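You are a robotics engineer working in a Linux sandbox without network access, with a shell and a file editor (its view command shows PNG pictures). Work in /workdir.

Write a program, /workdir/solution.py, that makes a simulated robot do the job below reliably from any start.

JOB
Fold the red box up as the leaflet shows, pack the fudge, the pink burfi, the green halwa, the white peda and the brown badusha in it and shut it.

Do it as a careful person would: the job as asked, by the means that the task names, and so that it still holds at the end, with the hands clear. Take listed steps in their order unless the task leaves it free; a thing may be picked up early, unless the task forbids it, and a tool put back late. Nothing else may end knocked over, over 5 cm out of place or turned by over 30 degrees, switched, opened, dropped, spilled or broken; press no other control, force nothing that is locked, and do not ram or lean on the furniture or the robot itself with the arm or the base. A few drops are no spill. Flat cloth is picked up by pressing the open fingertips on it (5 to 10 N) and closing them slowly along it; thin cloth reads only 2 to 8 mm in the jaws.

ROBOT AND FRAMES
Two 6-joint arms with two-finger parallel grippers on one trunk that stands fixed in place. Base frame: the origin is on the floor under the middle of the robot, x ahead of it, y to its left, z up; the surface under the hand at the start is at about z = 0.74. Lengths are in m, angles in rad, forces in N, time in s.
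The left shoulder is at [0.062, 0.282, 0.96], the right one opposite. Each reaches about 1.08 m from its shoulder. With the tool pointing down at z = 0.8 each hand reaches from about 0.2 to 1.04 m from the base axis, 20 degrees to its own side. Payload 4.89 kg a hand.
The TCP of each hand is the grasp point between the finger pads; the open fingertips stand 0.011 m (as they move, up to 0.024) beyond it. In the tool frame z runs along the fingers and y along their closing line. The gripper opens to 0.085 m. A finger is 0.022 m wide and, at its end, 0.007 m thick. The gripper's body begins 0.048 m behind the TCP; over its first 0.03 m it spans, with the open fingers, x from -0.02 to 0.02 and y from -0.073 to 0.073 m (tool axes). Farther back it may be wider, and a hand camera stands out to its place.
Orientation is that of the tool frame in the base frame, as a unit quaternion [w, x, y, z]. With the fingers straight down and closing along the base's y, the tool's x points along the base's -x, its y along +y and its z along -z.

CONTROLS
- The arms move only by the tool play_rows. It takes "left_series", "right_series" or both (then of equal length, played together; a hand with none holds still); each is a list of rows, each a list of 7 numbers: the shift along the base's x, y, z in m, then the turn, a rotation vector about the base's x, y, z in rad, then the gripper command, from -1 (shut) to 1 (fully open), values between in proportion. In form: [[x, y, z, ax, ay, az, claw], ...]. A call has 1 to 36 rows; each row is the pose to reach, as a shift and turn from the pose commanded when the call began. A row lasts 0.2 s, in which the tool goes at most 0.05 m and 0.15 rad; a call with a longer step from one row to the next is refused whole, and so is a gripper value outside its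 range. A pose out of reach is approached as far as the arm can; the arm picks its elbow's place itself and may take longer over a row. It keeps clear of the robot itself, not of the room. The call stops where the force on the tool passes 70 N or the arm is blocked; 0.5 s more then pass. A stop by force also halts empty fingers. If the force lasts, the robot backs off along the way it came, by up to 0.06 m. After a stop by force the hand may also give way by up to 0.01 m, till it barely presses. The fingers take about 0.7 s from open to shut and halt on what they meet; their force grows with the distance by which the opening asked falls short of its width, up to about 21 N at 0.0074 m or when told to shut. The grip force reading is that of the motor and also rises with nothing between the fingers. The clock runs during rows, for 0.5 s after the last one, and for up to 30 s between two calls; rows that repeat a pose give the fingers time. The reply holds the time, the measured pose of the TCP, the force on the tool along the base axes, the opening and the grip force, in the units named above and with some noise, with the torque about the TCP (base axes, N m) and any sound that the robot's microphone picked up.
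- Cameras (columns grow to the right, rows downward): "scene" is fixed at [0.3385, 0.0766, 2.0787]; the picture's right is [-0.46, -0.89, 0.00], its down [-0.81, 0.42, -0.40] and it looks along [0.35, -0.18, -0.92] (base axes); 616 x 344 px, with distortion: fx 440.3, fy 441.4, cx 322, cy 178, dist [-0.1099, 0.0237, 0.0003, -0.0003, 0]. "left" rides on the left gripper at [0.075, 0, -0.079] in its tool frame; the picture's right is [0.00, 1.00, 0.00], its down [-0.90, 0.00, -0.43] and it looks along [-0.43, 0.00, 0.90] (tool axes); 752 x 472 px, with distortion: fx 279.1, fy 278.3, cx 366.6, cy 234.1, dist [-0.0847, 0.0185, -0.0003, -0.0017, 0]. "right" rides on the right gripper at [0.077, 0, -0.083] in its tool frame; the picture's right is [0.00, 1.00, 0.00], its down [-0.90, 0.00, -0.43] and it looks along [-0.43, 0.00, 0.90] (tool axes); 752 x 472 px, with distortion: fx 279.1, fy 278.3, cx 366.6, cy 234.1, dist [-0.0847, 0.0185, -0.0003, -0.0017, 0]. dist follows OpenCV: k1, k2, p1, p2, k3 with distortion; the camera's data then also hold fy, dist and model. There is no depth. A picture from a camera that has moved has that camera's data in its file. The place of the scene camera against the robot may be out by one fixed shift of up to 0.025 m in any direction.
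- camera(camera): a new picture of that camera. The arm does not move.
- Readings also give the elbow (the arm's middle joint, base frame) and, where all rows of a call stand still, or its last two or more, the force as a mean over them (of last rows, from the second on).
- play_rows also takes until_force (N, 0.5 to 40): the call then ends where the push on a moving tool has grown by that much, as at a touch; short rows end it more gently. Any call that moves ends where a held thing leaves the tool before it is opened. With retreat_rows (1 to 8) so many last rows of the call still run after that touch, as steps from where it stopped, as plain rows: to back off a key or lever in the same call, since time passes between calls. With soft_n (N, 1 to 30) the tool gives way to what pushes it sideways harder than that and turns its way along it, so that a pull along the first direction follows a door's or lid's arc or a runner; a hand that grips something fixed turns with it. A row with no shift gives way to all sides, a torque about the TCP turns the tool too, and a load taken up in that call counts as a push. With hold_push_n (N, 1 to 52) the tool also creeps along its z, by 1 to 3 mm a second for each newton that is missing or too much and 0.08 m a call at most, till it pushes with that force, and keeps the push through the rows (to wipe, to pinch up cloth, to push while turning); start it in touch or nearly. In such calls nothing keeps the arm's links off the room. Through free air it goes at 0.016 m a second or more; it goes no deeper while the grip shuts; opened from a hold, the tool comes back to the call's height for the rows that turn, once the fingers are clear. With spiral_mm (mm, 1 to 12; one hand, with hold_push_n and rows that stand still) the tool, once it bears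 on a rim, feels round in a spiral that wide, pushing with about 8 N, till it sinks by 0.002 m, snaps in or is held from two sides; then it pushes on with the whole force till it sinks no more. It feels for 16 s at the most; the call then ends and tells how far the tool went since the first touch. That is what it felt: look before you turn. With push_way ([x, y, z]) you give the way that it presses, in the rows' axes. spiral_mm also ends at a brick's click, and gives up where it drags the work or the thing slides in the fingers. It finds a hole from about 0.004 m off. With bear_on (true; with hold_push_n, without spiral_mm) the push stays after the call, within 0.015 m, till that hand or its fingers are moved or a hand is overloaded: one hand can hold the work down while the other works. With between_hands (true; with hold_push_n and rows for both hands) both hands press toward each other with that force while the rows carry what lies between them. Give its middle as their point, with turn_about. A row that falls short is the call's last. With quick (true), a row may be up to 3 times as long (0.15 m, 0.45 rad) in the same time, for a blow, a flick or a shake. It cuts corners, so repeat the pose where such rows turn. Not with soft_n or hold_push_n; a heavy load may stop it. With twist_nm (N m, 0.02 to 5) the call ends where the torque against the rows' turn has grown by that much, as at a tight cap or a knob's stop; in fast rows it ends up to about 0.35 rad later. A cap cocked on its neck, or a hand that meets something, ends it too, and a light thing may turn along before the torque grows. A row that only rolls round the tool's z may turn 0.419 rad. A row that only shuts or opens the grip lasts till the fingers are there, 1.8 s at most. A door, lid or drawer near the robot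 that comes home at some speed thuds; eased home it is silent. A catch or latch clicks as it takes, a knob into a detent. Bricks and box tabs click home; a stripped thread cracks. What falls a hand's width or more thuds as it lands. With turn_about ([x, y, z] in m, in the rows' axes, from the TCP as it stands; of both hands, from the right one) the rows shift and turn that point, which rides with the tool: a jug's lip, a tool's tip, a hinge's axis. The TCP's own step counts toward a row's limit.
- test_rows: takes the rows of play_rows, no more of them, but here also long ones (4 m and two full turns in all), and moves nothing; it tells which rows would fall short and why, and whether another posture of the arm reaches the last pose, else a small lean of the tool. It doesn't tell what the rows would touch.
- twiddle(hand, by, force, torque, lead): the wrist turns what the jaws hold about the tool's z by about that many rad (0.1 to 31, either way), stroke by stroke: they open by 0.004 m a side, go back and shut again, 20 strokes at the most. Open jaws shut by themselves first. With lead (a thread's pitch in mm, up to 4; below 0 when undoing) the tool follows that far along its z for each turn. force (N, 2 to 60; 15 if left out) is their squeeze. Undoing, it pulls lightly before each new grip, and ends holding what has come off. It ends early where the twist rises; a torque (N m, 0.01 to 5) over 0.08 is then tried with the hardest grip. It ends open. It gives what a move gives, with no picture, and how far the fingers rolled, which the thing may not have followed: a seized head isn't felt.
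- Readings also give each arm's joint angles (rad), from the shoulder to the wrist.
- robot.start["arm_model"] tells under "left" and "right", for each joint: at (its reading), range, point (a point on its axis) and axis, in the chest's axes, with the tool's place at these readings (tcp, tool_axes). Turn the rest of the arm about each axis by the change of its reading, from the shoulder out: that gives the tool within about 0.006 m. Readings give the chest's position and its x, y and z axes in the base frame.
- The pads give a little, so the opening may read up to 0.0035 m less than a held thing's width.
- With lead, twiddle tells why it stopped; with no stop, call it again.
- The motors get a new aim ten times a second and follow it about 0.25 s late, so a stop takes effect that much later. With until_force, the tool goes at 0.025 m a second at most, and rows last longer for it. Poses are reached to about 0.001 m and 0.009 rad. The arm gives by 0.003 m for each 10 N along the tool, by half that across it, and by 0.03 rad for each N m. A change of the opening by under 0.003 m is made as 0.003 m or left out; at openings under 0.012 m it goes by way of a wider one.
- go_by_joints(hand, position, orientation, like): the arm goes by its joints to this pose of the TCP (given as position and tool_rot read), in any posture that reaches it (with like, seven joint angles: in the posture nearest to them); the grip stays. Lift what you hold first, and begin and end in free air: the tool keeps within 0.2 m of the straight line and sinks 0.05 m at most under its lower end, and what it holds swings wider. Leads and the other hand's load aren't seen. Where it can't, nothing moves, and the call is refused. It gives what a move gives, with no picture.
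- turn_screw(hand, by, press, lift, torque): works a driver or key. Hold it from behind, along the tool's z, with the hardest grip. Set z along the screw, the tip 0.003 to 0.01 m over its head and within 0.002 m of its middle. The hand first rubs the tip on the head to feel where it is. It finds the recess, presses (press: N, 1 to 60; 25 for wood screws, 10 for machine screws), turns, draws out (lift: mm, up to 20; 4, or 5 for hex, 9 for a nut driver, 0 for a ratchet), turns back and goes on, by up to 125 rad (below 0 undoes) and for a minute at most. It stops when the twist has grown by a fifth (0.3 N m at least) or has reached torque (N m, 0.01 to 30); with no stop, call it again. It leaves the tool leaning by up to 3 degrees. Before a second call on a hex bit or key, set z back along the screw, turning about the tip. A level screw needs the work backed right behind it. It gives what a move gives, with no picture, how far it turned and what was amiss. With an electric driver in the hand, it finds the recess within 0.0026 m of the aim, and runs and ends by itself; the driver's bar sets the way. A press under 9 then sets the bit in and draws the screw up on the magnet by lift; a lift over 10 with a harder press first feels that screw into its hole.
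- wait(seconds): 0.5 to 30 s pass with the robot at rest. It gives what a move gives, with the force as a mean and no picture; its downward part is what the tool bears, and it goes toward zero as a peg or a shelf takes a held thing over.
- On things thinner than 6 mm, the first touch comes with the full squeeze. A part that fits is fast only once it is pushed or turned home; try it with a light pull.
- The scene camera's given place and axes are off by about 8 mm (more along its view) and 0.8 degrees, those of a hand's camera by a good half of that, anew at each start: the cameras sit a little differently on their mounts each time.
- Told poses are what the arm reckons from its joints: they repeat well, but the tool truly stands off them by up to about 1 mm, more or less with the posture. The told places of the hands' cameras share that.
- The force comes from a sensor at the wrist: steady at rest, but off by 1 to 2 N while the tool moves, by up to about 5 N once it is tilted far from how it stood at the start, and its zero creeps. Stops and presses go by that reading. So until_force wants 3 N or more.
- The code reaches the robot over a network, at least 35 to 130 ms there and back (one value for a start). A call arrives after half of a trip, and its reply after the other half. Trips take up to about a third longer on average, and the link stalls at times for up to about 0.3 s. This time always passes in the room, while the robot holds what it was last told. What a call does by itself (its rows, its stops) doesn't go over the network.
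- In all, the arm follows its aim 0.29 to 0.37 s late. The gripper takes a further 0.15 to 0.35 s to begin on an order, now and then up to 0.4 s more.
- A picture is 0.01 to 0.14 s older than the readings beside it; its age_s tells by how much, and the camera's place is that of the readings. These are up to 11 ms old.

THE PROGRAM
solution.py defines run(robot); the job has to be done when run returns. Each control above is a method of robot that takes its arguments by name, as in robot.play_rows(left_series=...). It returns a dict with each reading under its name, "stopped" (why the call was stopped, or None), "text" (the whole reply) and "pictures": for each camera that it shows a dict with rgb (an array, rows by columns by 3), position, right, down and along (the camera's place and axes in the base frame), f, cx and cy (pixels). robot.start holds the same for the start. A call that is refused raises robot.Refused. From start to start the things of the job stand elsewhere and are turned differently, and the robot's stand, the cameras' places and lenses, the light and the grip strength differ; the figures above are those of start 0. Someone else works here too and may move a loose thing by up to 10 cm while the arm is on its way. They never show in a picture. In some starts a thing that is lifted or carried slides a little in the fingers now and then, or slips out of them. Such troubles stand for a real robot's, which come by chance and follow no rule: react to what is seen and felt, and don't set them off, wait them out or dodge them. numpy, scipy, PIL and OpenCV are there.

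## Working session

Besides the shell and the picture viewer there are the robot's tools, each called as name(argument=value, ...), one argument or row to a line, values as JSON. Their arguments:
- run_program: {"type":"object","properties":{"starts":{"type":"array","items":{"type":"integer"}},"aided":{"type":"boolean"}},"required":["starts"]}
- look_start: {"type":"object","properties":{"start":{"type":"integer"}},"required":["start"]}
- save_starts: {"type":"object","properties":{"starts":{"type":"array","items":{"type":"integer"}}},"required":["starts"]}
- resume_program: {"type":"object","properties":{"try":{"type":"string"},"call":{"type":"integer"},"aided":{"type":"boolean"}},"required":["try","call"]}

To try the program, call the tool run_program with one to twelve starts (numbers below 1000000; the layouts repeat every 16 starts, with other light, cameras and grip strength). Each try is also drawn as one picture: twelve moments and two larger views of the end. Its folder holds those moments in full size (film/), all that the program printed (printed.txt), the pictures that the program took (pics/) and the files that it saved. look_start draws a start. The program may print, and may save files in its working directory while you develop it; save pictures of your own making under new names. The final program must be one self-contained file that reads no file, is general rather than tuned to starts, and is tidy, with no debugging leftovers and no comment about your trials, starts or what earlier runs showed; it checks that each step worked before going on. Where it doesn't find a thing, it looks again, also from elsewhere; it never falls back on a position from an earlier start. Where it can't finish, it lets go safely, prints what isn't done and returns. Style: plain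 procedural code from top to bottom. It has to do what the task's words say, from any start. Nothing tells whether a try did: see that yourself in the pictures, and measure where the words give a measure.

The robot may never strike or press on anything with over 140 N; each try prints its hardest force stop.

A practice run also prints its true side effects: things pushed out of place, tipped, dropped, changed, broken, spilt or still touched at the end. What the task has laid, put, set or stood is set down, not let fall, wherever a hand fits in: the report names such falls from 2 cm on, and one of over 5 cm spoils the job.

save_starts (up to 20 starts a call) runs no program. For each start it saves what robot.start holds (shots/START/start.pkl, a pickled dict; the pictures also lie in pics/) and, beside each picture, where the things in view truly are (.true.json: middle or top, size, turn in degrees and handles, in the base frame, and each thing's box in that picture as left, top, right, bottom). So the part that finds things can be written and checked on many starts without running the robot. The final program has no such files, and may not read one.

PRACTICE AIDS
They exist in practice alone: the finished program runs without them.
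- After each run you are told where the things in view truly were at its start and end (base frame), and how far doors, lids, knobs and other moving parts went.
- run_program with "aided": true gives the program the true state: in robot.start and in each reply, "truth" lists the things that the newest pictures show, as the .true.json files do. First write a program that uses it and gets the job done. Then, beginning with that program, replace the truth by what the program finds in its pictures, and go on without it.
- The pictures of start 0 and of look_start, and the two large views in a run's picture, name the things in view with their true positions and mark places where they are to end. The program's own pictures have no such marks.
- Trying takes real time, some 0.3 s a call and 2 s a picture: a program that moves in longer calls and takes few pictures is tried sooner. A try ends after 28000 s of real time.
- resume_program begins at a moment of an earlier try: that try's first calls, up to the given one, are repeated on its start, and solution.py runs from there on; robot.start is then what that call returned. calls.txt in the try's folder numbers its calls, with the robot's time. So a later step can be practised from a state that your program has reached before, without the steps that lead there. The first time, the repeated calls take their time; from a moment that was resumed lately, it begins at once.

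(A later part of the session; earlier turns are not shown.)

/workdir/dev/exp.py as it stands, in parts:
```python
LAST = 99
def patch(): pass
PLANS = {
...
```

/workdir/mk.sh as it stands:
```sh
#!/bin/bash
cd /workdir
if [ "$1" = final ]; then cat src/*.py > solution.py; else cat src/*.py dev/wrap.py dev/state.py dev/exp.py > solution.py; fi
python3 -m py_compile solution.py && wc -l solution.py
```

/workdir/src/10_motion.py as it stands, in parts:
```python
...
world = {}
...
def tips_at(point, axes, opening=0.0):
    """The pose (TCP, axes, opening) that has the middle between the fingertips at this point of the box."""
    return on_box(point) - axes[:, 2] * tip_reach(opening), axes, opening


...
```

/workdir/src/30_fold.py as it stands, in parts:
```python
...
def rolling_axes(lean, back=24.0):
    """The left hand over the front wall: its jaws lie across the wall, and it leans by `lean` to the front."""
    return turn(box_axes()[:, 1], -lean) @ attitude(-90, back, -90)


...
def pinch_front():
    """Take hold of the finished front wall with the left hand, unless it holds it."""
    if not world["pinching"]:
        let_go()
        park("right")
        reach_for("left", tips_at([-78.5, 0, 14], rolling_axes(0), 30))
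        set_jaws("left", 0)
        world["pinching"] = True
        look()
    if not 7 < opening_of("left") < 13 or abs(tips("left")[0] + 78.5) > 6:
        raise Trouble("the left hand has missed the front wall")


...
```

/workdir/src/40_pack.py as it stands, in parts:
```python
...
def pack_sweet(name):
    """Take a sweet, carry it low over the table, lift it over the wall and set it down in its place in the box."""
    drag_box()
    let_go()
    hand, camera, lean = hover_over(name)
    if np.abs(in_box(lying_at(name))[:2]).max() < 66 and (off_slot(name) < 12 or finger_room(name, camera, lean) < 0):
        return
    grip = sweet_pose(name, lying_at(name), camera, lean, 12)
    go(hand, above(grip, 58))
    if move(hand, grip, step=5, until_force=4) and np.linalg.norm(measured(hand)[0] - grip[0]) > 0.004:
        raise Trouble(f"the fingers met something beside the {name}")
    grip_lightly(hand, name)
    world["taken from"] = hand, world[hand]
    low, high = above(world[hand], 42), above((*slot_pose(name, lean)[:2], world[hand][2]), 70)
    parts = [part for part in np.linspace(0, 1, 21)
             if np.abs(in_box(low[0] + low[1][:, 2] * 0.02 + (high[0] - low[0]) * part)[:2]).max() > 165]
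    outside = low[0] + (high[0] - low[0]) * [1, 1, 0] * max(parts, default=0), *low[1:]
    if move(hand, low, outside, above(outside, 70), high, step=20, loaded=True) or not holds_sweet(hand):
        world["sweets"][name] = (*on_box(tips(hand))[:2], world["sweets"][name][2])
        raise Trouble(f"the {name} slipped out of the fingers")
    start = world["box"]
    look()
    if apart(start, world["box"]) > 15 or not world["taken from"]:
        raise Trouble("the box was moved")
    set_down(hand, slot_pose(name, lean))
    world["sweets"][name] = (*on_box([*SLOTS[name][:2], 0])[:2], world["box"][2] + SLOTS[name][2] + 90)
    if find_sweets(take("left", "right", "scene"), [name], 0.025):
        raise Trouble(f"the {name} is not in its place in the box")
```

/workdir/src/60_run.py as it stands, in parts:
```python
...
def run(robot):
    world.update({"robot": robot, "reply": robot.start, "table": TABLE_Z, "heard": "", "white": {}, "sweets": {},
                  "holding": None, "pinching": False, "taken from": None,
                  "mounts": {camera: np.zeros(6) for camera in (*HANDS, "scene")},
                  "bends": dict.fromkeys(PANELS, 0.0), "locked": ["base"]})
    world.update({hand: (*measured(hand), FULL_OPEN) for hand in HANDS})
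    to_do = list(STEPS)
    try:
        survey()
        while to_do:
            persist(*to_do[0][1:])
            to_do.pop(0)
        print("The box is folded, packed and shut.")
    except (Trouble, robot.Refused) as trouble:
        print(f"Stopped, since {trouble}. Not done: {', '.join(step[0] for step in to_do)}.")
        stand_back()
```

resume_program(
  try="060_start21",
  call=212,
  aided=true,
)

```text
start 21: the program ran to its end; ended at 1006 s after 437 calls; force stops 0; side effects: none; picture: runs/062_start21/film.png
truly, at the start (base frame, m): red box middle [0.708, -0.151, 0.741], turned 166.0 degrees; fudge middle [0.99, 0.059, 0.755], turned 69.0 degrees; red box inside top [0.708, -0.152, 0.743], turned 166.0 degrees; pink burfi middle [0.936, 0.077, 0.754], turned 62.0 degrees; green halwa middle [0.887, 0.105, 0.754], turned 68.0 degrees; white peda middle [0.834, 0.122, 0.753], turned 66.0 degrees; brown badusha middle [0.785, 0.15, 0.754], turned 66.0 degrees; red box right back ear middle [0.584, -0.23, 0.741], turned to 0.0 degrees (shut 90.0, open 0.0); red box right lid wing middle [0.568, -0.335, 0.741], turned to 0.0 degrees (shut 90.0, open 0.0); red box back wall middle [0.683, -0.255, 0.741], turned to -0.0 degrees (shut 90.0, open 0.0); red box right side middle [0.609, -0.126, 0.741], turned to -0.0 degrees (shut 90.0, open 0.0); red box lid middle [0.658, -0.354, 0.741], turned to 0.0 degrees (shut 90.0, open 0.0); red box right front ear middle [0.635, -0.022, 0.741], turned to -0.0 degrees (shut 90.0, open 0.0); red box lid flap middle [0.635, -0.448, 0.741], turned to 0.0 degrees (shut 90.0, open 0.0); red box inner wall middle [0.747, 0.009, 0.741], turned to 0.0 degrees (shut 90.0, open 0.0);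 red box left lid wing middle [0.747, -0.379, 0.741], turned to 0.0 degrees (shut 90.0, open 0.0)
truly, at the end (base frame, m): red box inside top [0.718, -0.013, 0.743], turned -179.0 degrees; red box wall top middle [0.718, 0.067, 0.792], turned to 91.0 degrees (shut 90.0, open 0.0); red box front wall middle [0.718, 0.071, 0.767], turned to 89.4 degrees (shut 90.0, open 0.0); red box inner wall middle [0.718, 0.064, 0.767], turned to 88.2 degrees (shut 90.0, open 0.0); red box lid flap middle [0.718, 0.059, 0.767], turned to 85.6 degrees (shut 90.0, open 0.0); red box lid middle [0.718, -0.018, 0.79], turned to 94.1 degrees (shut 90.0, open 0.0); red box right front ear middle [0.67, 0.067, 0.767], turned to 89.6 degrees (shut 90.0, open 0.0); steel sweet tray middle [0.885, 0.103, 0.745], turned 66.0 degrees; red box back wall middle [0.719, -0.094, 0.767], turned to 87.6 degrees (shut 90.0, open 0.0); red box left lid wing middle [0.791, -0.015, 0.77], turned to 89.2 degrees (shut 90.0, open 0.0); red box left side middle [0.795, -0.01, 0.767], turned to 89.5 degrees (shut 90.0, open 0.0); leaflet middle [1.034, -0.284, 0.873], turned -95.0 degrees; red box right lid wing middle [0.646, -0.016, 0.77], turned to 89.1 degrees (shut 90.0, open 0.0); red box right side middle [0.642, -0.012, 0.767], turned to 89.5 degrees (shut 90.0, open 0.0)
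truly, parts that move: red box right back ear turns from 90 (shut) to 0 (open) degrees: 0 at the start, -23.8 to 172 on the way, 89.4 at the end; red box right lid wing turns from 90 (shut) to 0 (open) degrees: 0 at the start, 0 to 172 on the way, 89.1 at the end; red box back wall turns from 90 (shut) to 0 (open) degrees: -0 at the start, -0.7 to 90.5 on the way, 87.6 at the end; red box right side turns from 90 (shut) to 0 (open) degrees: -0 at the start, -0 to 146.3 on the way, 89.5 at the end; red box lid turns from 90 (shut) to 0 (open) degrees: 0 at the start, 0 to 94.1 on the way, 94.1 at the end; red box right front ear turns from 90 (shut) to 0 (open) degrees: -0 at the start, -23.8 to 154.4 on the way, 89.6 at the end; red box lid flap turns from 90 (shut) to 0 (open) degrees: 0 at the start, 0 to 104.7 on the way, 85.6 at the end; red box inner wall turns from 90 (shut) to 0 (open) degrees: 0 at the start, 0 to 132.2 on the way, 88.2 at the end
```

```bash
cd /workdir && ./lg s 062 150
```

```text
== /workdir/runs/062_start21
note LATE 8
  !! TROUBLE no back ears under the holding hand
252 t404 set_jaws<click_front l(-79.1 -5.2 12.9) F(-0.4 1.1 2.0) w40.0 g0.1 box=(-2 -1 2 y-0 t0) IW=97 WT=83 LS=89 RS=89 heard: click, click
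note LATE 11
  !! TROUBLE the box was moved
note LATE 14
  !! TROUBLE the left hand did not get to its place (out of reach)
note LATE 17
  !! TROUBLE no wall top under the pressing hand
note LATE 23
```

```bash
cd /workdir && n=$(grep -n "SHOVE 23" runs/061_start19/log.txt | cut -d: -f1); ./lg 061_start19 $n $((n+24)) | cut -c1-150; n=$(grep -n "LATE 14" runs/062_start21/log.txt | cut -d: -f1); ./lg 062_start21 $n $((n+6)) | cut -c1-150;  n=$(grep -n "LATE 23" runs/062_start21/log.txt | cut -d: -f1); ./lg 062_start21 $n | cut -c1-150 | grep -v "take<look"; grep -n "^SWEETS" -A8 src/22_sweets.py
```

```text
note SHOVE 23
974 t1386 stand_back<stand_back l(2.2 42.7 243.9) F(0.1 0.6 0.1) w52.4 g0.0 r(300.2 -39.5 240.5) F(-0.1 0.5 -0.4) 
975 t1388 stand_back<stand_back l(-224.1 42.5 356.0) F(0.6 0.9 0.3) r(216.3 -17.1 355.8) F(-0.0 0.4 -0.4) 
976 t1390 park<pinch_front r(300.7 -40.3 240.1) F(-0.3 0.2 -0.2) 
977 t1392 reach_for<pinch_front l(-77.7 0.2 112.9) F(-0.2 -0.3 1.2) w30.0 g0.1 
  LOOK n682 s0.045 err(0.5 -0.8 y0.0) 
981 t1395 travel<travel l(-75.5 1.8 27.9) F(2.4 0.4 25.4) w31.6 g3.8 box=(0 0 1 y0 t0) 
982 t1396 travel<travel l(-78.7 0.9 13.2) F(3.5 2.1 24.1) w38.0 g12.8 box=(-10 -6 1 y0 t0) IW=95 
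983 t1397 set_jaws<pinch_front l(-78.7 0.8 13.1) F(3.3 2.0 24.3) w38.4 g19.6 
  LOOK n575 s0.039 err(0.2 -0.6 y-0.6) 
note shove trouble the left hand has missed the front wall
987 t1400 set_jaws<let_go l(-69.0 6.6 13.3) F(-0.4 -0.4 2.4) w38.4 g19.3 box=(0 -1 1 y-1 t0) 
988 t1401 let_up<let_go l(-71.3 4.0 54.9) F(-0.7 -0.5 0.9) w27.6 g0.1 box=(0 2 1 y0 t0) WT=84 STOP 6 (left hand): the held thing left the tool; the co
989 t1404 stand_back<stand_back l(-71.6 3.9 243.6) F(-0.5 -0.9 0.6) w30.4 g0.0 r(309.5 -37.5 239.8) F(0.1 1.0 -0.5) LID=3 
990 t1406 stand_back<stand_back l(-214.4 50.2 356.7) F(0.4 -0.0 0.4) r(225.1 -13.7 355.9) F(0.1 0.7 -0.5) 
note SHOVED
STEP 23 shut_lid call 990 cpu 60
991 t1407 park<shut_lid r(300.8 -40.0 239.8) F(0.1 0.7 -0.2) box=(-9 -3 1 y1 t0) BW=31 
992 t1410 reach_for<sweep_lid l(-90.2 -0.3 99.1) F(3.1 -0.8 -0.4) 
  LOOK n776 s0.039 err(-0.8 0.1 y-0.2) 
996 t1412 travel<travel l(-90.2 0.2 25.5) F(3.5 -0.5 -0.1) box=(-1 0 1 y-0 t0) 
997 t1417 travel<travel r(325.4 0.3 40.2) F(0.1 0.4 0.1) 
998 t1425 sweep_lid<shut_lid r(78.1 0.3 187.6) F(0.5 0.6 -0.5) FLAP=49 LID=11 
999 t1426 sweep_lid<shut_lid r(49.0 0.2 172.9) F(0.7 1.0 -0.1) box=(-1 -1 1 y-0 t0) LID=19 
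1000 t1432 sweep_lid<shut_lid r(14.9 0.3 95.9) F(0.2 0.8 -0.2) box=(-2 -1 1 y-0 t0) LID=58 
note LATE 14
357 t588 travel<travel l(-78.2 0.7 19.9) F(-1.6 1.7 12.8) w30.5 g1.3 box=(-39 -20 2 y0 t0) IW=96 WT=83 
358 t589 travel<travel l(-78.6 0.7 19.3) F(1.8 2.2 22.6) w30.0 g0.5 
  !! TROUBLE the left hand did not get to its place (out of reach)
359 t591 stand_back<stand_back l(-79.0 -1.0 232.1) F(-0.0 1.0 1.3) w30.0 g0.0 r(264.8 -57.7 239.9) F(-1.3 -0.0 0.4) 
360 t594 stand_back<stand_back l(-259.2 59.2 355.9) F(0.3 0.1 1.2) r(180.1 7.0 355.8) F(-0.9 0.1 0.0) 
  LOOK n760 s0.003 err(0.3 0.2 y0.0) FLAP 48/52 RW 88/90 LW 89/90 RS 86/89 LS 87/89 RBE 76/79 LBE 76/79 
note LATE 23
627 t953 travel<travel l(-90.7 0.8 24.2) F(-0.9 0.8 -0.8) box=(49 -19 1 y-0 t0) 
628 t954 travel<travel l(-90.1 0.1 25.6) F(-1.4 0.9 -0.9) 
629 t958 travel<travel r(324.7 0.3 39.7) F(-2.1 -0.3 0.7) 
630 t966 sweep_lid<shut_lid r(77.1 0.0 187.7) F(-0.5 0.5 0.8) box=(19 -18 1 y1 t0) FLAP=49 LID=14 
631 t968 sweep_lid<shut_lid r(48.3 -0.0 172.9) F(-0.6 0.2 1.7) box=(15 -18 1 y1 t0) LID=26 
632 t973 sweep_lid<shut_lid r(13.4 0.6 95.4) F(-2.0 1.3 3.7) box=(13 -18 1 y2 t0) LID=64 
633 t976 tuck_flap<shut_lid l(-42.7 -0.6 150.4) F(-0.0 1.1 2.0) w49.3 g0.1 BW=90 
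  LOOK n149 s0.017 err(-0.5 -1.5 y0.6) LID 63/64 RBE 103/91 
637 t980 tuck_flap<shut_lid l(-47.1 -0.3 111.2) F(0.1 0.4 2.4) w49.3 g0.6 box=(-1 -1 1 y1 t0) LID=66 FLAP=51 
638 t982 tuck_flap<shut_lid r(119.4 0.2 34.2) F(-1.8 1.1 2.2) 
639 t985 tuck_flap<shut_lid r(94.0 0.2 34.1) F(-1.6 0.5 1.7) 
640 t990 tuck_flap<shut_lid l(-50.2 -0.7 75.1) F(-5.7 0.6 1.6) w36.4 g2.5 box=(0 -1 1 y1 t0) BW=87 FLAP=105 RBE=89 LID=84 RW=89 LW=89 
641 t992 tuck_flap<shut_lid l(-52.7 0.0 84.1) F(-0.1 0.5 1.4) w40.3 g0.1 box=(-2 -1 1 y1 t0) FLAP=92 LID=83 
642 t997 feel<tuck_flap l(-52.8 -0.1 55.0) F(-0.3 0.0 7.8) w40.3 g0.4 BW=88 FLAP=86 LID=94 
643 t999 let_up<tuck_flap l(-52.7 -0.4 121.9) F(0.1 0.8 1.4) w40.3 g0.0 
644 t1000 tuck_flap<shut_lid r(124.0 0.2 134.7) F(-1.5 1.2 1.6) 
645 t1002 stand_back<stand_back l(-52.8 -0.5 243.3) F(0.1 0.8 0.8) w40.3 g0.1 r(124.2 0.0 242.4) F(-2.3 1.3 1.3) 
646 t1006 stand_back<stand_back l(-182.1 81.6 355.9) F(0.1 0.4 1.0) r(257.6 18.9 355.9) F(-1.5 -0.1 0.4) 
  LOOK n750 s0.009 err(0.7 -1.2 y0.8) BW 85/88 LID 115/94 RBE 103/89 
5:SWEETS = {  # name: length, breadth and height in mm, and the logs of red and of blue over green
6-    "fudge": (56, 30, 22, 0.22, -0.62),
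7-    "pink burfi": (36, 36, 20, 0.2, 0.13),
8-    "green halwa": (46.4, 30, 21, -0.28, -0.61),
9-    "white peda": (38.7, 38.7, 18, 0.0, 0.0),
10-    "brown badusha": (45.5, 45.5, 21, 0.39, -0.46),
11-}
12-ROUND = ("white peda", "brown badusha")
13-GLOSSY = ("green halwa",)
```

```bash
cd /workdir && cat > v/ed.py <<'E'
def edit(p, *pairs):
    s=open(p).read()
    for old,new in pairs:
        assert s.count(old)==1, old
        s=s.replace(old,new)
    open(p,'w').write(s)
E
python3 - <<'E'
exec(open('v/ed.py').read())
edit('src/30_fold.py',
('''    """Take hold of the finished front wall with the left hand, unless it holds it."""''','''    """Take hold of the finished front wall with the left hand, above any sweets behind it, unless it holds it."""'''),
('tips_at([-78.5, 0, 14], rolling_axes(0), 30)','tips_at([-78.5, 0, 36 if world["laden"] else 14], rolling_axes(0), 30)'))
edit('src/40_pack.py',
('''    world["taken from"] = hand, world[hand]
''','''    world.update({"taken from": (hand, world[hand]), "laden": True})
'''))
edit('src/60_run.py', ('"pinching": False, "taken from": None,','"pinching": False, "taken from": None, "laden": False,'))
E
ls runs/061_start19 | grep '^w9[67]'; python3 dev/resume.py 061_start19 23 973 && ./mk.sh
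```

```text
w966.pkl
w973.pkl
061_start19 call 973
1621 solution.py
```

resume_program(
  try="061_start19",
  call=973,
  aided=true,
)

```text
start 19: the program crashed; ended at 1389 s after 3 calls; force stops 0; side effects: none; picture: runs/063_start19/film.png
truly, at the start (base frame, m): red box middle [0.792, -0.128, 0.741], turned -160.0 degrees; fudge middle [0.74, 0.254, 0.755], turned -111.0 degrees; red box inside top [0.793, -0.13, 0.743], turned -160.0 degrees; pink burfi middle [0.794, 0.237, 0.754], turned -118.0 degrees; green halwa middle [0.843, 0.208, 0.754], turned -112.0 degrees; white peda middle [0.896, 0.191, 0.753], turned -114.0 degrees; brown badusha middle [0.945, 0.163, 0.754], turned -114.0 degrees; red box right side middle [0.696, -0.163, 0.741], turned to -0.0 degrees (shut 90.0, open 0.0); red box right front ear middle [0.659, -0.062, 0.741], turned to -0.0 degrees (shut 90.0, open 0.0); red box right back ear middle [0.733, -0.263, 0.741], turned to 0.0 degrees (shut 90.0, open 0.0); red box front wall middle [0.755, -0.027, 0.741], turned to -0.0 degrees (shut 90.0, open 0.0); red box wall top middle [0.745, 0.0, 0.741], turned to -0.0 degrees (shut 90.0, open 0.0); red box back wall middle [0.829, -0.229, 0.741], turned to -0.0 degrees (shut 90.0, open 0.0); red box inner wall middle [0.735, 0.027, 0.741], turned to 0.0 degrees (shut 90.0, open 0.0); red box right lid wing middle [0.779, -0.359, 0.741], turned to 0.0 degrees (shut 90.0, open 0.0); steel sweet tray middle [0.845, 0.211, 0.745], turned -114.0 degrees
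truly, at the end (base frame, m): red box middle [0.756, -0.055, 0.741], turned -180.0 degrees; fudge middle [0.756, -0.055, 0.754], turned -89.0 degrees; red box inside top [0.756, -0.057, 0.743], turned -180.0 degrees; pink burfi middle [0.758, -0.107, 0.753], turned -180.0 degrees; green halwa middle [0.757, -0.008, 0.753], turned -180.0 degrees; white peda middle [0.715, -0.056, 0.752], turned -99.0 degrees; brown badusha middle [0.799, -0.057, 0.753], turned -101.0 degrees; red box lid flap middle [0.757, -0.308, 0.879], turned to 44.0 degrees (shut 90.0, open 0.0); red box right lid wing middle [0.685, -0.233, 0.831], turned to 90.2 degrees (shut 90.0, open 0.0); red box lid middle [0.757, -0.242, 0.813], turned to 3.7 degrees (shut 90.0, open 0.0); red box left lid wing middle [0.829, -0.233, 0.831], turned to 90.4 degrees (shut 90.0, open 0.0); red box back wall middle [0.757, -0.158, 0.755], turned to 32.0 degrees (shut 90.0, open 0.0); red box right back ear middle [0.708, -0.133, 0.767], turned to 90.9 degrees (shut 90.0, open 0.0); red box left back ear middle [0.805, -0.133, 0.767], turned to 90.9 degrees (shut 90.0, open 0.0); red box wall top middle [0.756, 0.023, 0.793], turned to 85.7 degrees (shut 90.0, open 0.0); red box left front ear middle [0.804, 0.023, 0.767], turned to 89.6 degrees (shut 90.0, open 0.0)
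truly, parts that move: red box right side turns from 90 (shut) to 0 (open) degrees: -0 at the start, -0 to 92 on the way, 89.3 at the end; red box right front ear turns from 90 (shut) to 0 (open) degrees: -0 at the start, -0 to 90.3 on the way, 89.6 at the end; red box right back ear turns from 90 (shut) to 0 (open) degrees: 0 at the start, 0 to 172 on the way, 90.9 at the end; red box front wall turns from 90 (shut) to 0 (open) degrees: -0 at the start, -0 to 90.7 on the way, 89.5 at the end; red box wall top turns from 90 (shut) to 0 (open) degrees: -0 at the start, -0 to 90.4 on the way, 85.7 at the end; red box back wall turns from 90 (shut) to 0 (open) degrees: -0 at the start, -0.4 to 32.5 on the way, 32 at the end; red box inner wall turns from 90 (shut) to 0 (open) degrees: 0 at the start, 0 to 133.7 on the way, 93.5 at the end; red box right lid wing turns from 90 (shut) to 0 (open) degrees: 0 at the start, 0 to 172 on the way, 90.2 at the end
Traceback (most recent call last):
  File "solution.py", line 1575, in run
    for t in STEPS[world['step']:]: persist(*t[1:])
                                    ~~~~~~~^^^^^^^^
  File "solution.py", line 1598, in persist
    try: (drag_box if 'inner wall' in world['locked'] else slide_blank)()
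         ~~~~~~~~~~~~~~~~~~~~~~~~~~~~~~~~~~~~~~~~~~~~~~~~~~~~~~~~~~~~~~^^
  File "solution.py", line 1094, in drag_box
    pinch_front()
    ~~~~~~~~~~~^^
  File "solution.py", line 1078, in pinch_front
    reach_for("left", tips_at([-78.5, 0, 36 if world["laden"] else 14], rolling_axes(0), 30))
                                               ~~~~~^^^^^^^^^
KeyError: 'laden'
```

```bash
cd /workdir && ./lg 063_start19 1 40 | cut -c1-150 | grep -v "take<look"
```

```text
note SHOVE 23
974 t1385 stand_back<stand_back l(2.2 42.7 244.0) F(0.6 0.3 -0.2) w52.4 g0.2 r(300.2 -39.5 240.5) F(-0.2 0.7 -0.6) box=(1 -1 1 y0 t0) FLAP=44 RW=90 LI
975 t1388 stand_back<stand_back l(-224.2 42.8 355.6) F(-0.2 0.7 -0.1) r(216.0 -16.3 355.4) F(0.4 0.6 -0.5) 
976 t1389 park<pinch_front r(301.0 -39.9 240.3) F(-0.4 0.5 0.2) 
```

```bash
cd /workdir && sed -i "s/^def patch(): pass/def patch(): world['laden'] = True/" dev/exp.py && ./mk.sh
```

```text
1621 solution.py
```

resume_program(
  try="061_start19",
  call=973,
  aided=true,
)

```text
start 19: the program ran to its end; ended at 1497 s after 73 calls; force stops 0; side effects: none; picture: runs/064_start19/film.png
truly, at the start (base frame, m): red box middle [0.792, -0.128, 0.741], turned -160.0 degrees; fudge middle [0.74, 0.254, 0.755], turned -111.0 degrees; red box inside top [0.793, -0.13, 0.743], turned -160.0 degrees; pink burfi middle [0.794, 0.237, 0.754], turned -118.0 degrees; green halwa middle [0.843, 0.208, 0.754], turned -112.0 degrees; white peda middle [0.896, 0.191, 0.753], turned -114.0 degrees; brown badusha middle [0.945, 0.163, 0.754], turned -114.0 degrees; red box right side middle [0.696, -0.163, 0.741], turned to -0.0 degrees (shut 90.0, open 0.0); red box right front ear middle [0.659, -0.062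, 0.741], turned to -0.0 degrees (shut 90.0, open 0.0); red box right back ear middle [0.733, -0.263, 0.741], turned to 0.0 degrees (shut 90.0, open 0.0); red box front wall middle [0.755, -0.027, 0.741], turned to -0.0 degrees (shut 90.0, open 0.0); red box wall top middle [0.745, 0.0, 0.741], turned to -0.0 degrees (shut 90.0, open 0.0); red box back wall middle [0.829, -0.229, 0.741], turned to -0.0 degrees (shut 90.0, open 0.0); red box inner wall middle [0.735, 0.027, 0.741], turned to 0.0 degrees (shut 90.0, open 0.0); red box right lid wing middle [0.779, -0.359, 0.741], turned to 0.0 degrees (shut 90.0, open 0.0); steel sweet tray middle [0.845, 0.211, 0.745], turned -114.0 degrees
truly, at the end (base frame, m): red box inside top [0.756, -0.054, 0.743], turned -180.0 degrees; red box wall top middle [0.756, 0.026, 0.793], turned to 82.1 degrees (shut 90.0, open 0.0); red box back wall middle [0.757, -0.135, 0.767], turned to 87.6 degrees (shut 90.0, open 0.0); steel sweet tray middle [0.845, 0.211, 0.745], turned -114.0 degrees; red box front wall middle [0.756, 0.03, 0.767], turned to 89.5 degrees (shut 90.0, open 0.0); red box inner wall middle [0.756, 0.022, 0.768], turned to 97.0 degrees (shut 90.0, open 0.0); red box lid flap middle [0.756, 0.018, 0.768], turned to 85.9 degrees (shut 90.0, open 0.0); red box lid middle [0.756, -0.059, 0.791], turned to 93.8 degrees (shut 90.0, open 0.0); red box right front ear middle [0.708, 0.026, 0.767], turned to 89.6 degrees (shut 90.0, open 0.0); red box right lid wing middle [0.684, -0.057, 0.771], turned to 89.3 degrees (shut 90.0, open 0.0); red box left lid wing middle [0.828, -0.056, 0.771], turned to 89.5 degrees (shut 90.0, open 0.0); red box left side middle [0.833, -0.052, 0.767], turned to 89.5 degrees (shut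 90.0, open 0.0); red box right side middle [0.68, -0.053, 0.767], turned to 89.5 degrees (shut 90.0, open 0.0)
truly, parts that move: red box right side turns from 90 (shut) to 0 (open) degrees: -0 at the start, -0 to 89.5 on the way, 89.5 at the end; red box right front ear turns from 90 (shut) to 0 (open) degrees: -0 at the start, -0 to 89.6 on the way, 89.6 at the end; red box right back ear turns from 90 (shut) to 0 (open) degrees: 0 at the start, 0 to 90.9 on the way, 89.5 at the end; red box front wall turns from 90 (shut) to 0 (open) degrees: -0 at the start, -0 to 89.8 on the way, 89.5 at the end; red box wall top turns from 90 (shut) to 0 (open) degrees: -0 at the start, -0 to 85.7 on the way, 82.1 at the end; red box back wall turns from 90 (shut) to 0 (open) degrees: -0 at the start, -0 to 90.5 on the way, 87.6 at the end; red box inner wall turns from 90 (shut) to 0 (open) degrees: 0 at the start, 0 to 97 on the way, 97 at the end; red box right lid wing turns from 90 (shut) to 0 (open) degrees: 0 at the start, 0 to 90.2 on the way, 89.3 at the end
```

```bash
cd /workdir && ./lg 064_start19 1 40 | cut -c1-150 | grep -v "take<look"
```

```text
note SHOVE 23
974 t1385 stand_back<stand_back l(2.2 42.7 244.0) F(0.6 0.3 -0.2) w52.4 g0.2 r(300.2 -39.5 240.5) F(-0.2 0.7 -0.6) box=(1 -1 1 y0 t0) FLAP=44 RW=90 LI
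975 t1388 stand_back<stand_back l(-224.2 42.8 355.6) F(-0.2 0.7 -0.1) r(216.0 -16.3 355.4) F(0.4 0.6 -0.5) RBE=91 BW=32 
976 t1389 park<pinch_front r(301.0 -40.2 239.7) F(-0.4 1.1 0.4) 
977 t1392 reach_for<pinch_front l(-78.3 -0.0 112.9) F(-0.2 -0.6 1.1) w30.0 g0.1 FW=90 RFE=90 RS=89 
  LOOK n669 s0.045 err(0.5 -0.6 y-0.0) 
981 t1394 travel<travel l(-77.8 -0.0 36.3) F(-0.2 -0.7 1.2) w30.0 g0.1 box=(1 -1 1 y-0 t0) 
982 t1396 set_jaws<pinch_front l(-77.8 0.4 35.1) F(-0.2 -0.8 1.4) w9.6 g32.8 box=(1 0 2 y-0 t0) IW=95 
  LOOK n638 s0.049 err(0.2 0.4 y-0.1) 
986 t1401 drag_box<persist l(-6.8 77.4 35.1) F(-0.6 -1.2 0.6) w9.6 g33.1 box=(69 60 2 y-12 t0) 
  LOOK n562 s0.058 err(0.6 -0.4 y-0.1) 
990 t1403 set_jaws<let_go l(-78.2 -0.1 36.1) F(-0.0 -0.8 0.9) w30.4 g0.0 box=(1 -0 1 y-0 t0) WT=84 
991 t1405 let_up<let_go l(-78.2 -0.6 96.0) F(0.7 -0.5 0.5) w30.4 g0.1 
992 t1407 stand_back<stand_back l(-78.1 -0.3 243.0) F(0.2 -0.6 0.8) w30.4 g0.1 r(246.1 -50.8 239.9) F(-0.5 0.8 0.1) 
993 t1409 stand_back<stand_back l(-284.5 -78.0 356.4) F(0.3 1.0 0.3) r(158.3 -45.6 355.7) F(0.3 0.9 -0.7) 
note SHOVED
STEP 23 shut_lid call 993 cpu 3
994 t1411 park<shut_lid r(300.9 -39.7 240.0) F(-0.2 1.0 0.0) box=(71 60 1 y-12 t0) 
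995 t1414 reach_for<sweep_lid l(-89.8 0.0 99.1) F(2.7 -0.8 -0.5) 
  LOOK n810 s0.038 err(-0.3 -0.5 y-0.1) 
  !! TROUBLE the box was moved
999 t1417 stand_back<stand_back l(-144.7 -92.0 249.0) F(3.1 -0.2 -0.7) r(244.8 -50.7 240.0) F(-0.1 1.0 -0.5) box=(-0 -0 1 y-0 t0) 
1000 t1419 stand_back<stand_back l(-285.1 -78.2 356.9) F(0.8 0.7 0.0) r(157.8 -45.9 356.0) F(0.6 0.7 -0.5) 
  LOOK n915 s0.027 err(0.5 0.3 y-0.0) BW 31/32 LID 5/4 FLAP 41/44 RW 79/90 LW 89/90 RS 85/89 LS 87/89 RBE 95/91 LBE 91/91 
1004 t1423 park<pinch_front r(300.7 -40.0 240.5) F(0.2 0.6 -0.6) box=(1 0 1 y-0 t0) 
1005 t1426 reach_for<pinch_front l(-77.6 0.3 113.3) F(-0.5 -0.6 1.4) w30.0 g0.2 
  LOOK n680 s0.040 err(0.8 -0.3 y-0.1) RW 79/90 
1009 t1428 travel<travel l(-77.7 0.1 36.4) F(-0.3 -0.6 1.4) w30.0 g0.2 box=(1 -0 1 y-0 t0) 
1010 t1430 set_jaws<pinch_front l(-77.7 0.4 35.1) F(-0.3 -1.0 1.1) w9.6 g32.8 box=(1 -0 2 y-0 t0) IW=97 
  LOOK n665 s0.047 err(0.1 -0.5 y-0.1) RW 79/90 
1014 t1434 drag_box<shut_lid l(-133.4 -89.5 35.0) F(-0.1 -0.7 1.5) w9.6 g32.4 box=(-56 -74 2 y12 t0) 
  LOOK n526 s0.052 err(0.6 0.1 y0.1) RW 79/90 
1018 t1437 set_jaws<let_go l(-78.3 -0.0 35.9) F(0.2 -0.2 1.2) w30.4 g0.1 box=(1 0 1 y0 t0) WT=82 
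1019 t1439 let_up<let_go l(-78.2 -0.1 96.0) F(-0.3 -0.6 0.5) w30.4 g0.0 
1020 t1440 park<shut_lid r(300.6 -39.4 240.0) F(0.5 0.7 -0.5) 
1021 t1442 reach_for<sweep_lid l(-89.6 -0.0 99.0) F(3.6 -0.5 -0.4) 
```

```bash
cd /workdir && python3 - <<'E'
import glob,re
for d in sorted(glob.glob('runs/05[45]_*')+glob.glob('runs/06[012]_*')):
    L=open(d+'/log.txt').read()
    if 'STEP 18' not in L or 'STEP 17' not in L: continue
    a,b=L.index('STEP 17'),L.index('STEP 18')
    last=lambda s,k:(re.findall(k+r'=(-?\d+)',s) or ['-'])[-1]
    seg=L[a:b]
    o=[]
    for l in seg.split('\n'):
        m=re.match(r'\d+ t\d+ (feel|bear_down)<seat_front l\(([-\d. ]+)\) F\(([-\d. ]+)\)(.*)',l)
        if m: o.append('%s(%s)F(%s)%s'%(m[1][0],m[2],m[3],' '.join(re.findall(r'box=\(\S+|WT=\d+',m[4]))))
    print(d[5:],'WT',last(L[:a],'WT'),'>',last(L[:b],'WT'),'>',last(L,'WT'),re.findall(r'err\(\S+',seg)[-1],*o[-3:])
E
```

```text
054_start19 WT 78 > 89 > 89 err(1.0 f(-76.5 -0.1 57.5)F(0.3 -0.6 1.8) b(-75.3 -0.1 56.4)F(-2.1 -9.3 36.2)WT=84 b(-75.2 -0.1 56.2)F(0.5 -3.9 35.2)WT=91
054_start21 WT 77 > 89 > 89 err(0.7 f(-76.1 0.0 57.6)F(0.5 0.8 2.3) b(-75.1 0.0 55.9)F(0.7 -5.4 34.4)box=(-0 WT=89 b(-74.8 0.1 55.9)F(0.2 -2.1 36.6)box=(-0 WT=90
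054_start22 WT 78 > 92 > 92 err(0.4 f(-76.7 0.0 57.5)F(0.5 0.2 1.9) b(-75.1 -0.1 55.7)F(-0.0 -6.2 35.8)WT=92 b(-75.0 -0.2 55.6)F(-0.5 -2.2 35.9)WT=93
054_start23 WT 78 > 89 > 89 err(0.8 f(-76.9 -0.4 58.6)F(-0.5 1.0 1.9) b(-75.4 -0.6 56.8)F(-2.7 -6.0 35.9)WT=91 b(-75.4 -0.5 56.9)F(-0.6 -3.5 35.1)
054_start24 WT 77 > 91 > 91 err(1.3 f(-75.7 0.0 57.7)F(1.1 -0.1 2.0)box=(0 b(-74.3 0.1 55.7)F(0.5 -6.4 33.9)box=(0 WT=92 b(-74.3 0.1 55.8)F(-0.5 -3.3 35.7)
054_start25 WT 77 > 89 > 89 err(1.3 f(-77.2 -0.5 57.9)F(-0.0 0.4 2.3) b(-75.8 -0.6 56.1)F(-2.2 -7.0 34.8)WT=90 b(-75.9 -0.6 56.2)F(0.3 -1.7 36.4)box=(1
055_start26 WT 77 > 89 > 89 err(2.0 f(-77.0 -0.1 57.4)F(-0.5 -0.1 1.7)box=(1 b(-75.8 -0.2 55.4)F(-2.1 -5.5 34.7)WT=89 b(-75.8 -0.2 55.3)F(-1.1 -3.4 34.9)WT=90
055_start27 WT 77 > 91 > 91 err(0.5 f(-76.1 0.6 57.0)F(1.4 -0.6 1.6) b(-74.7 0.2 54.8)F(1.3 -5.6 34.7)box=(0 WT=93 b(-74.7 0.2 54.8)F(0.9 -2.8 34.9)
055_start28 WT 77 > 92 > 92 err(-0.8 f(-77.4 -0.1 58.4)F(-0.6 0.2 1.9) b(-76.2 -0.1 56.1)F(-1.6 -5.1 35.0)WT=92 b(-76.2 -0.1 56.0)F(-1.3 -2.8 36.2)WT=93
055_start29 WT 78 > 91 > 91 err(-0.2 f(-77.3 -0.6 58.0)F(0.2 0.2 0.2) b(-75.7 -0.3 56.2)F(-1.5 -7.0 34.7)WT=91 b(-75.6 -0.3 56.2)F(-1.1 -4.1 36.4)WT=92
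055_start30 WT 77 > 92 > 92 err(0.6 f(-76.3 -0.8 57.4)F(-0.0 1.0 0.7)box=(-0 b(-74.8 0.1 55.3)F(-0.1 -4.1 34.6)box=(-0 WT=94 b(-74.8 0.0 55.3)F(-1.0 -2.3 35.4)box=(-0
055_start31 WT 77 > 91 > 91 err(0.9 f(-76.9 -0.5 57.1)F(-0.5 -0.2 0.5)box=(-0 b(-75.5 -0.5 55.3)F(-4.1 -8.2 34.6)box=(-0 WT=92 b(-75.6 -0.5 55.4)F(-2.1 -3.3 35.4)WT=93
060_start22 WT 77 > 83 > 83 err(0.2 f(-76.7 0.3 57.2)F(0.3 -0.4 1.7) b(-75.4 0.3 56.2)F(-1.0 -7.7 34.5)WT=82 b(-75.4 0.3 56.2)F(0.9 -4.1 36.0)box=(0 WT=84
060_start25 WT 77 > 90 > 93 err(1.6 f(-77.1 0.5 57.9)F(-0.2 0.7 2.5) b(-75.9 0.5 56.2)F(0.1 -4.0 35.0)WT=90 b(-75.8 0.5 56.1)F(-0.1 -4.2 37.2)WT=92
061_start19 WT 73 > 89 > 84 err(0.1 f(-76.5 0.8 58.1)F(0.9 -0.3 2.8) b(-75.0 0.8 55.9)F(1.7 -6.5 35.0)box=(0 WT=89 b(-75.0 0.9 55.8)F(0.9 -3.7 34.9)WT=90
062_start21 WT 81 > 91 > 91 err(-0.4 f(-76.5 -0.6 57.4)F(-0.0 0.6 2.3) b(-75.4 -0.7 55.5)F(-0.8 -5.4 36.2)WT=92 b(-75.3 -0.6 55.6)F(-0.5 -1.7 35.3)
```

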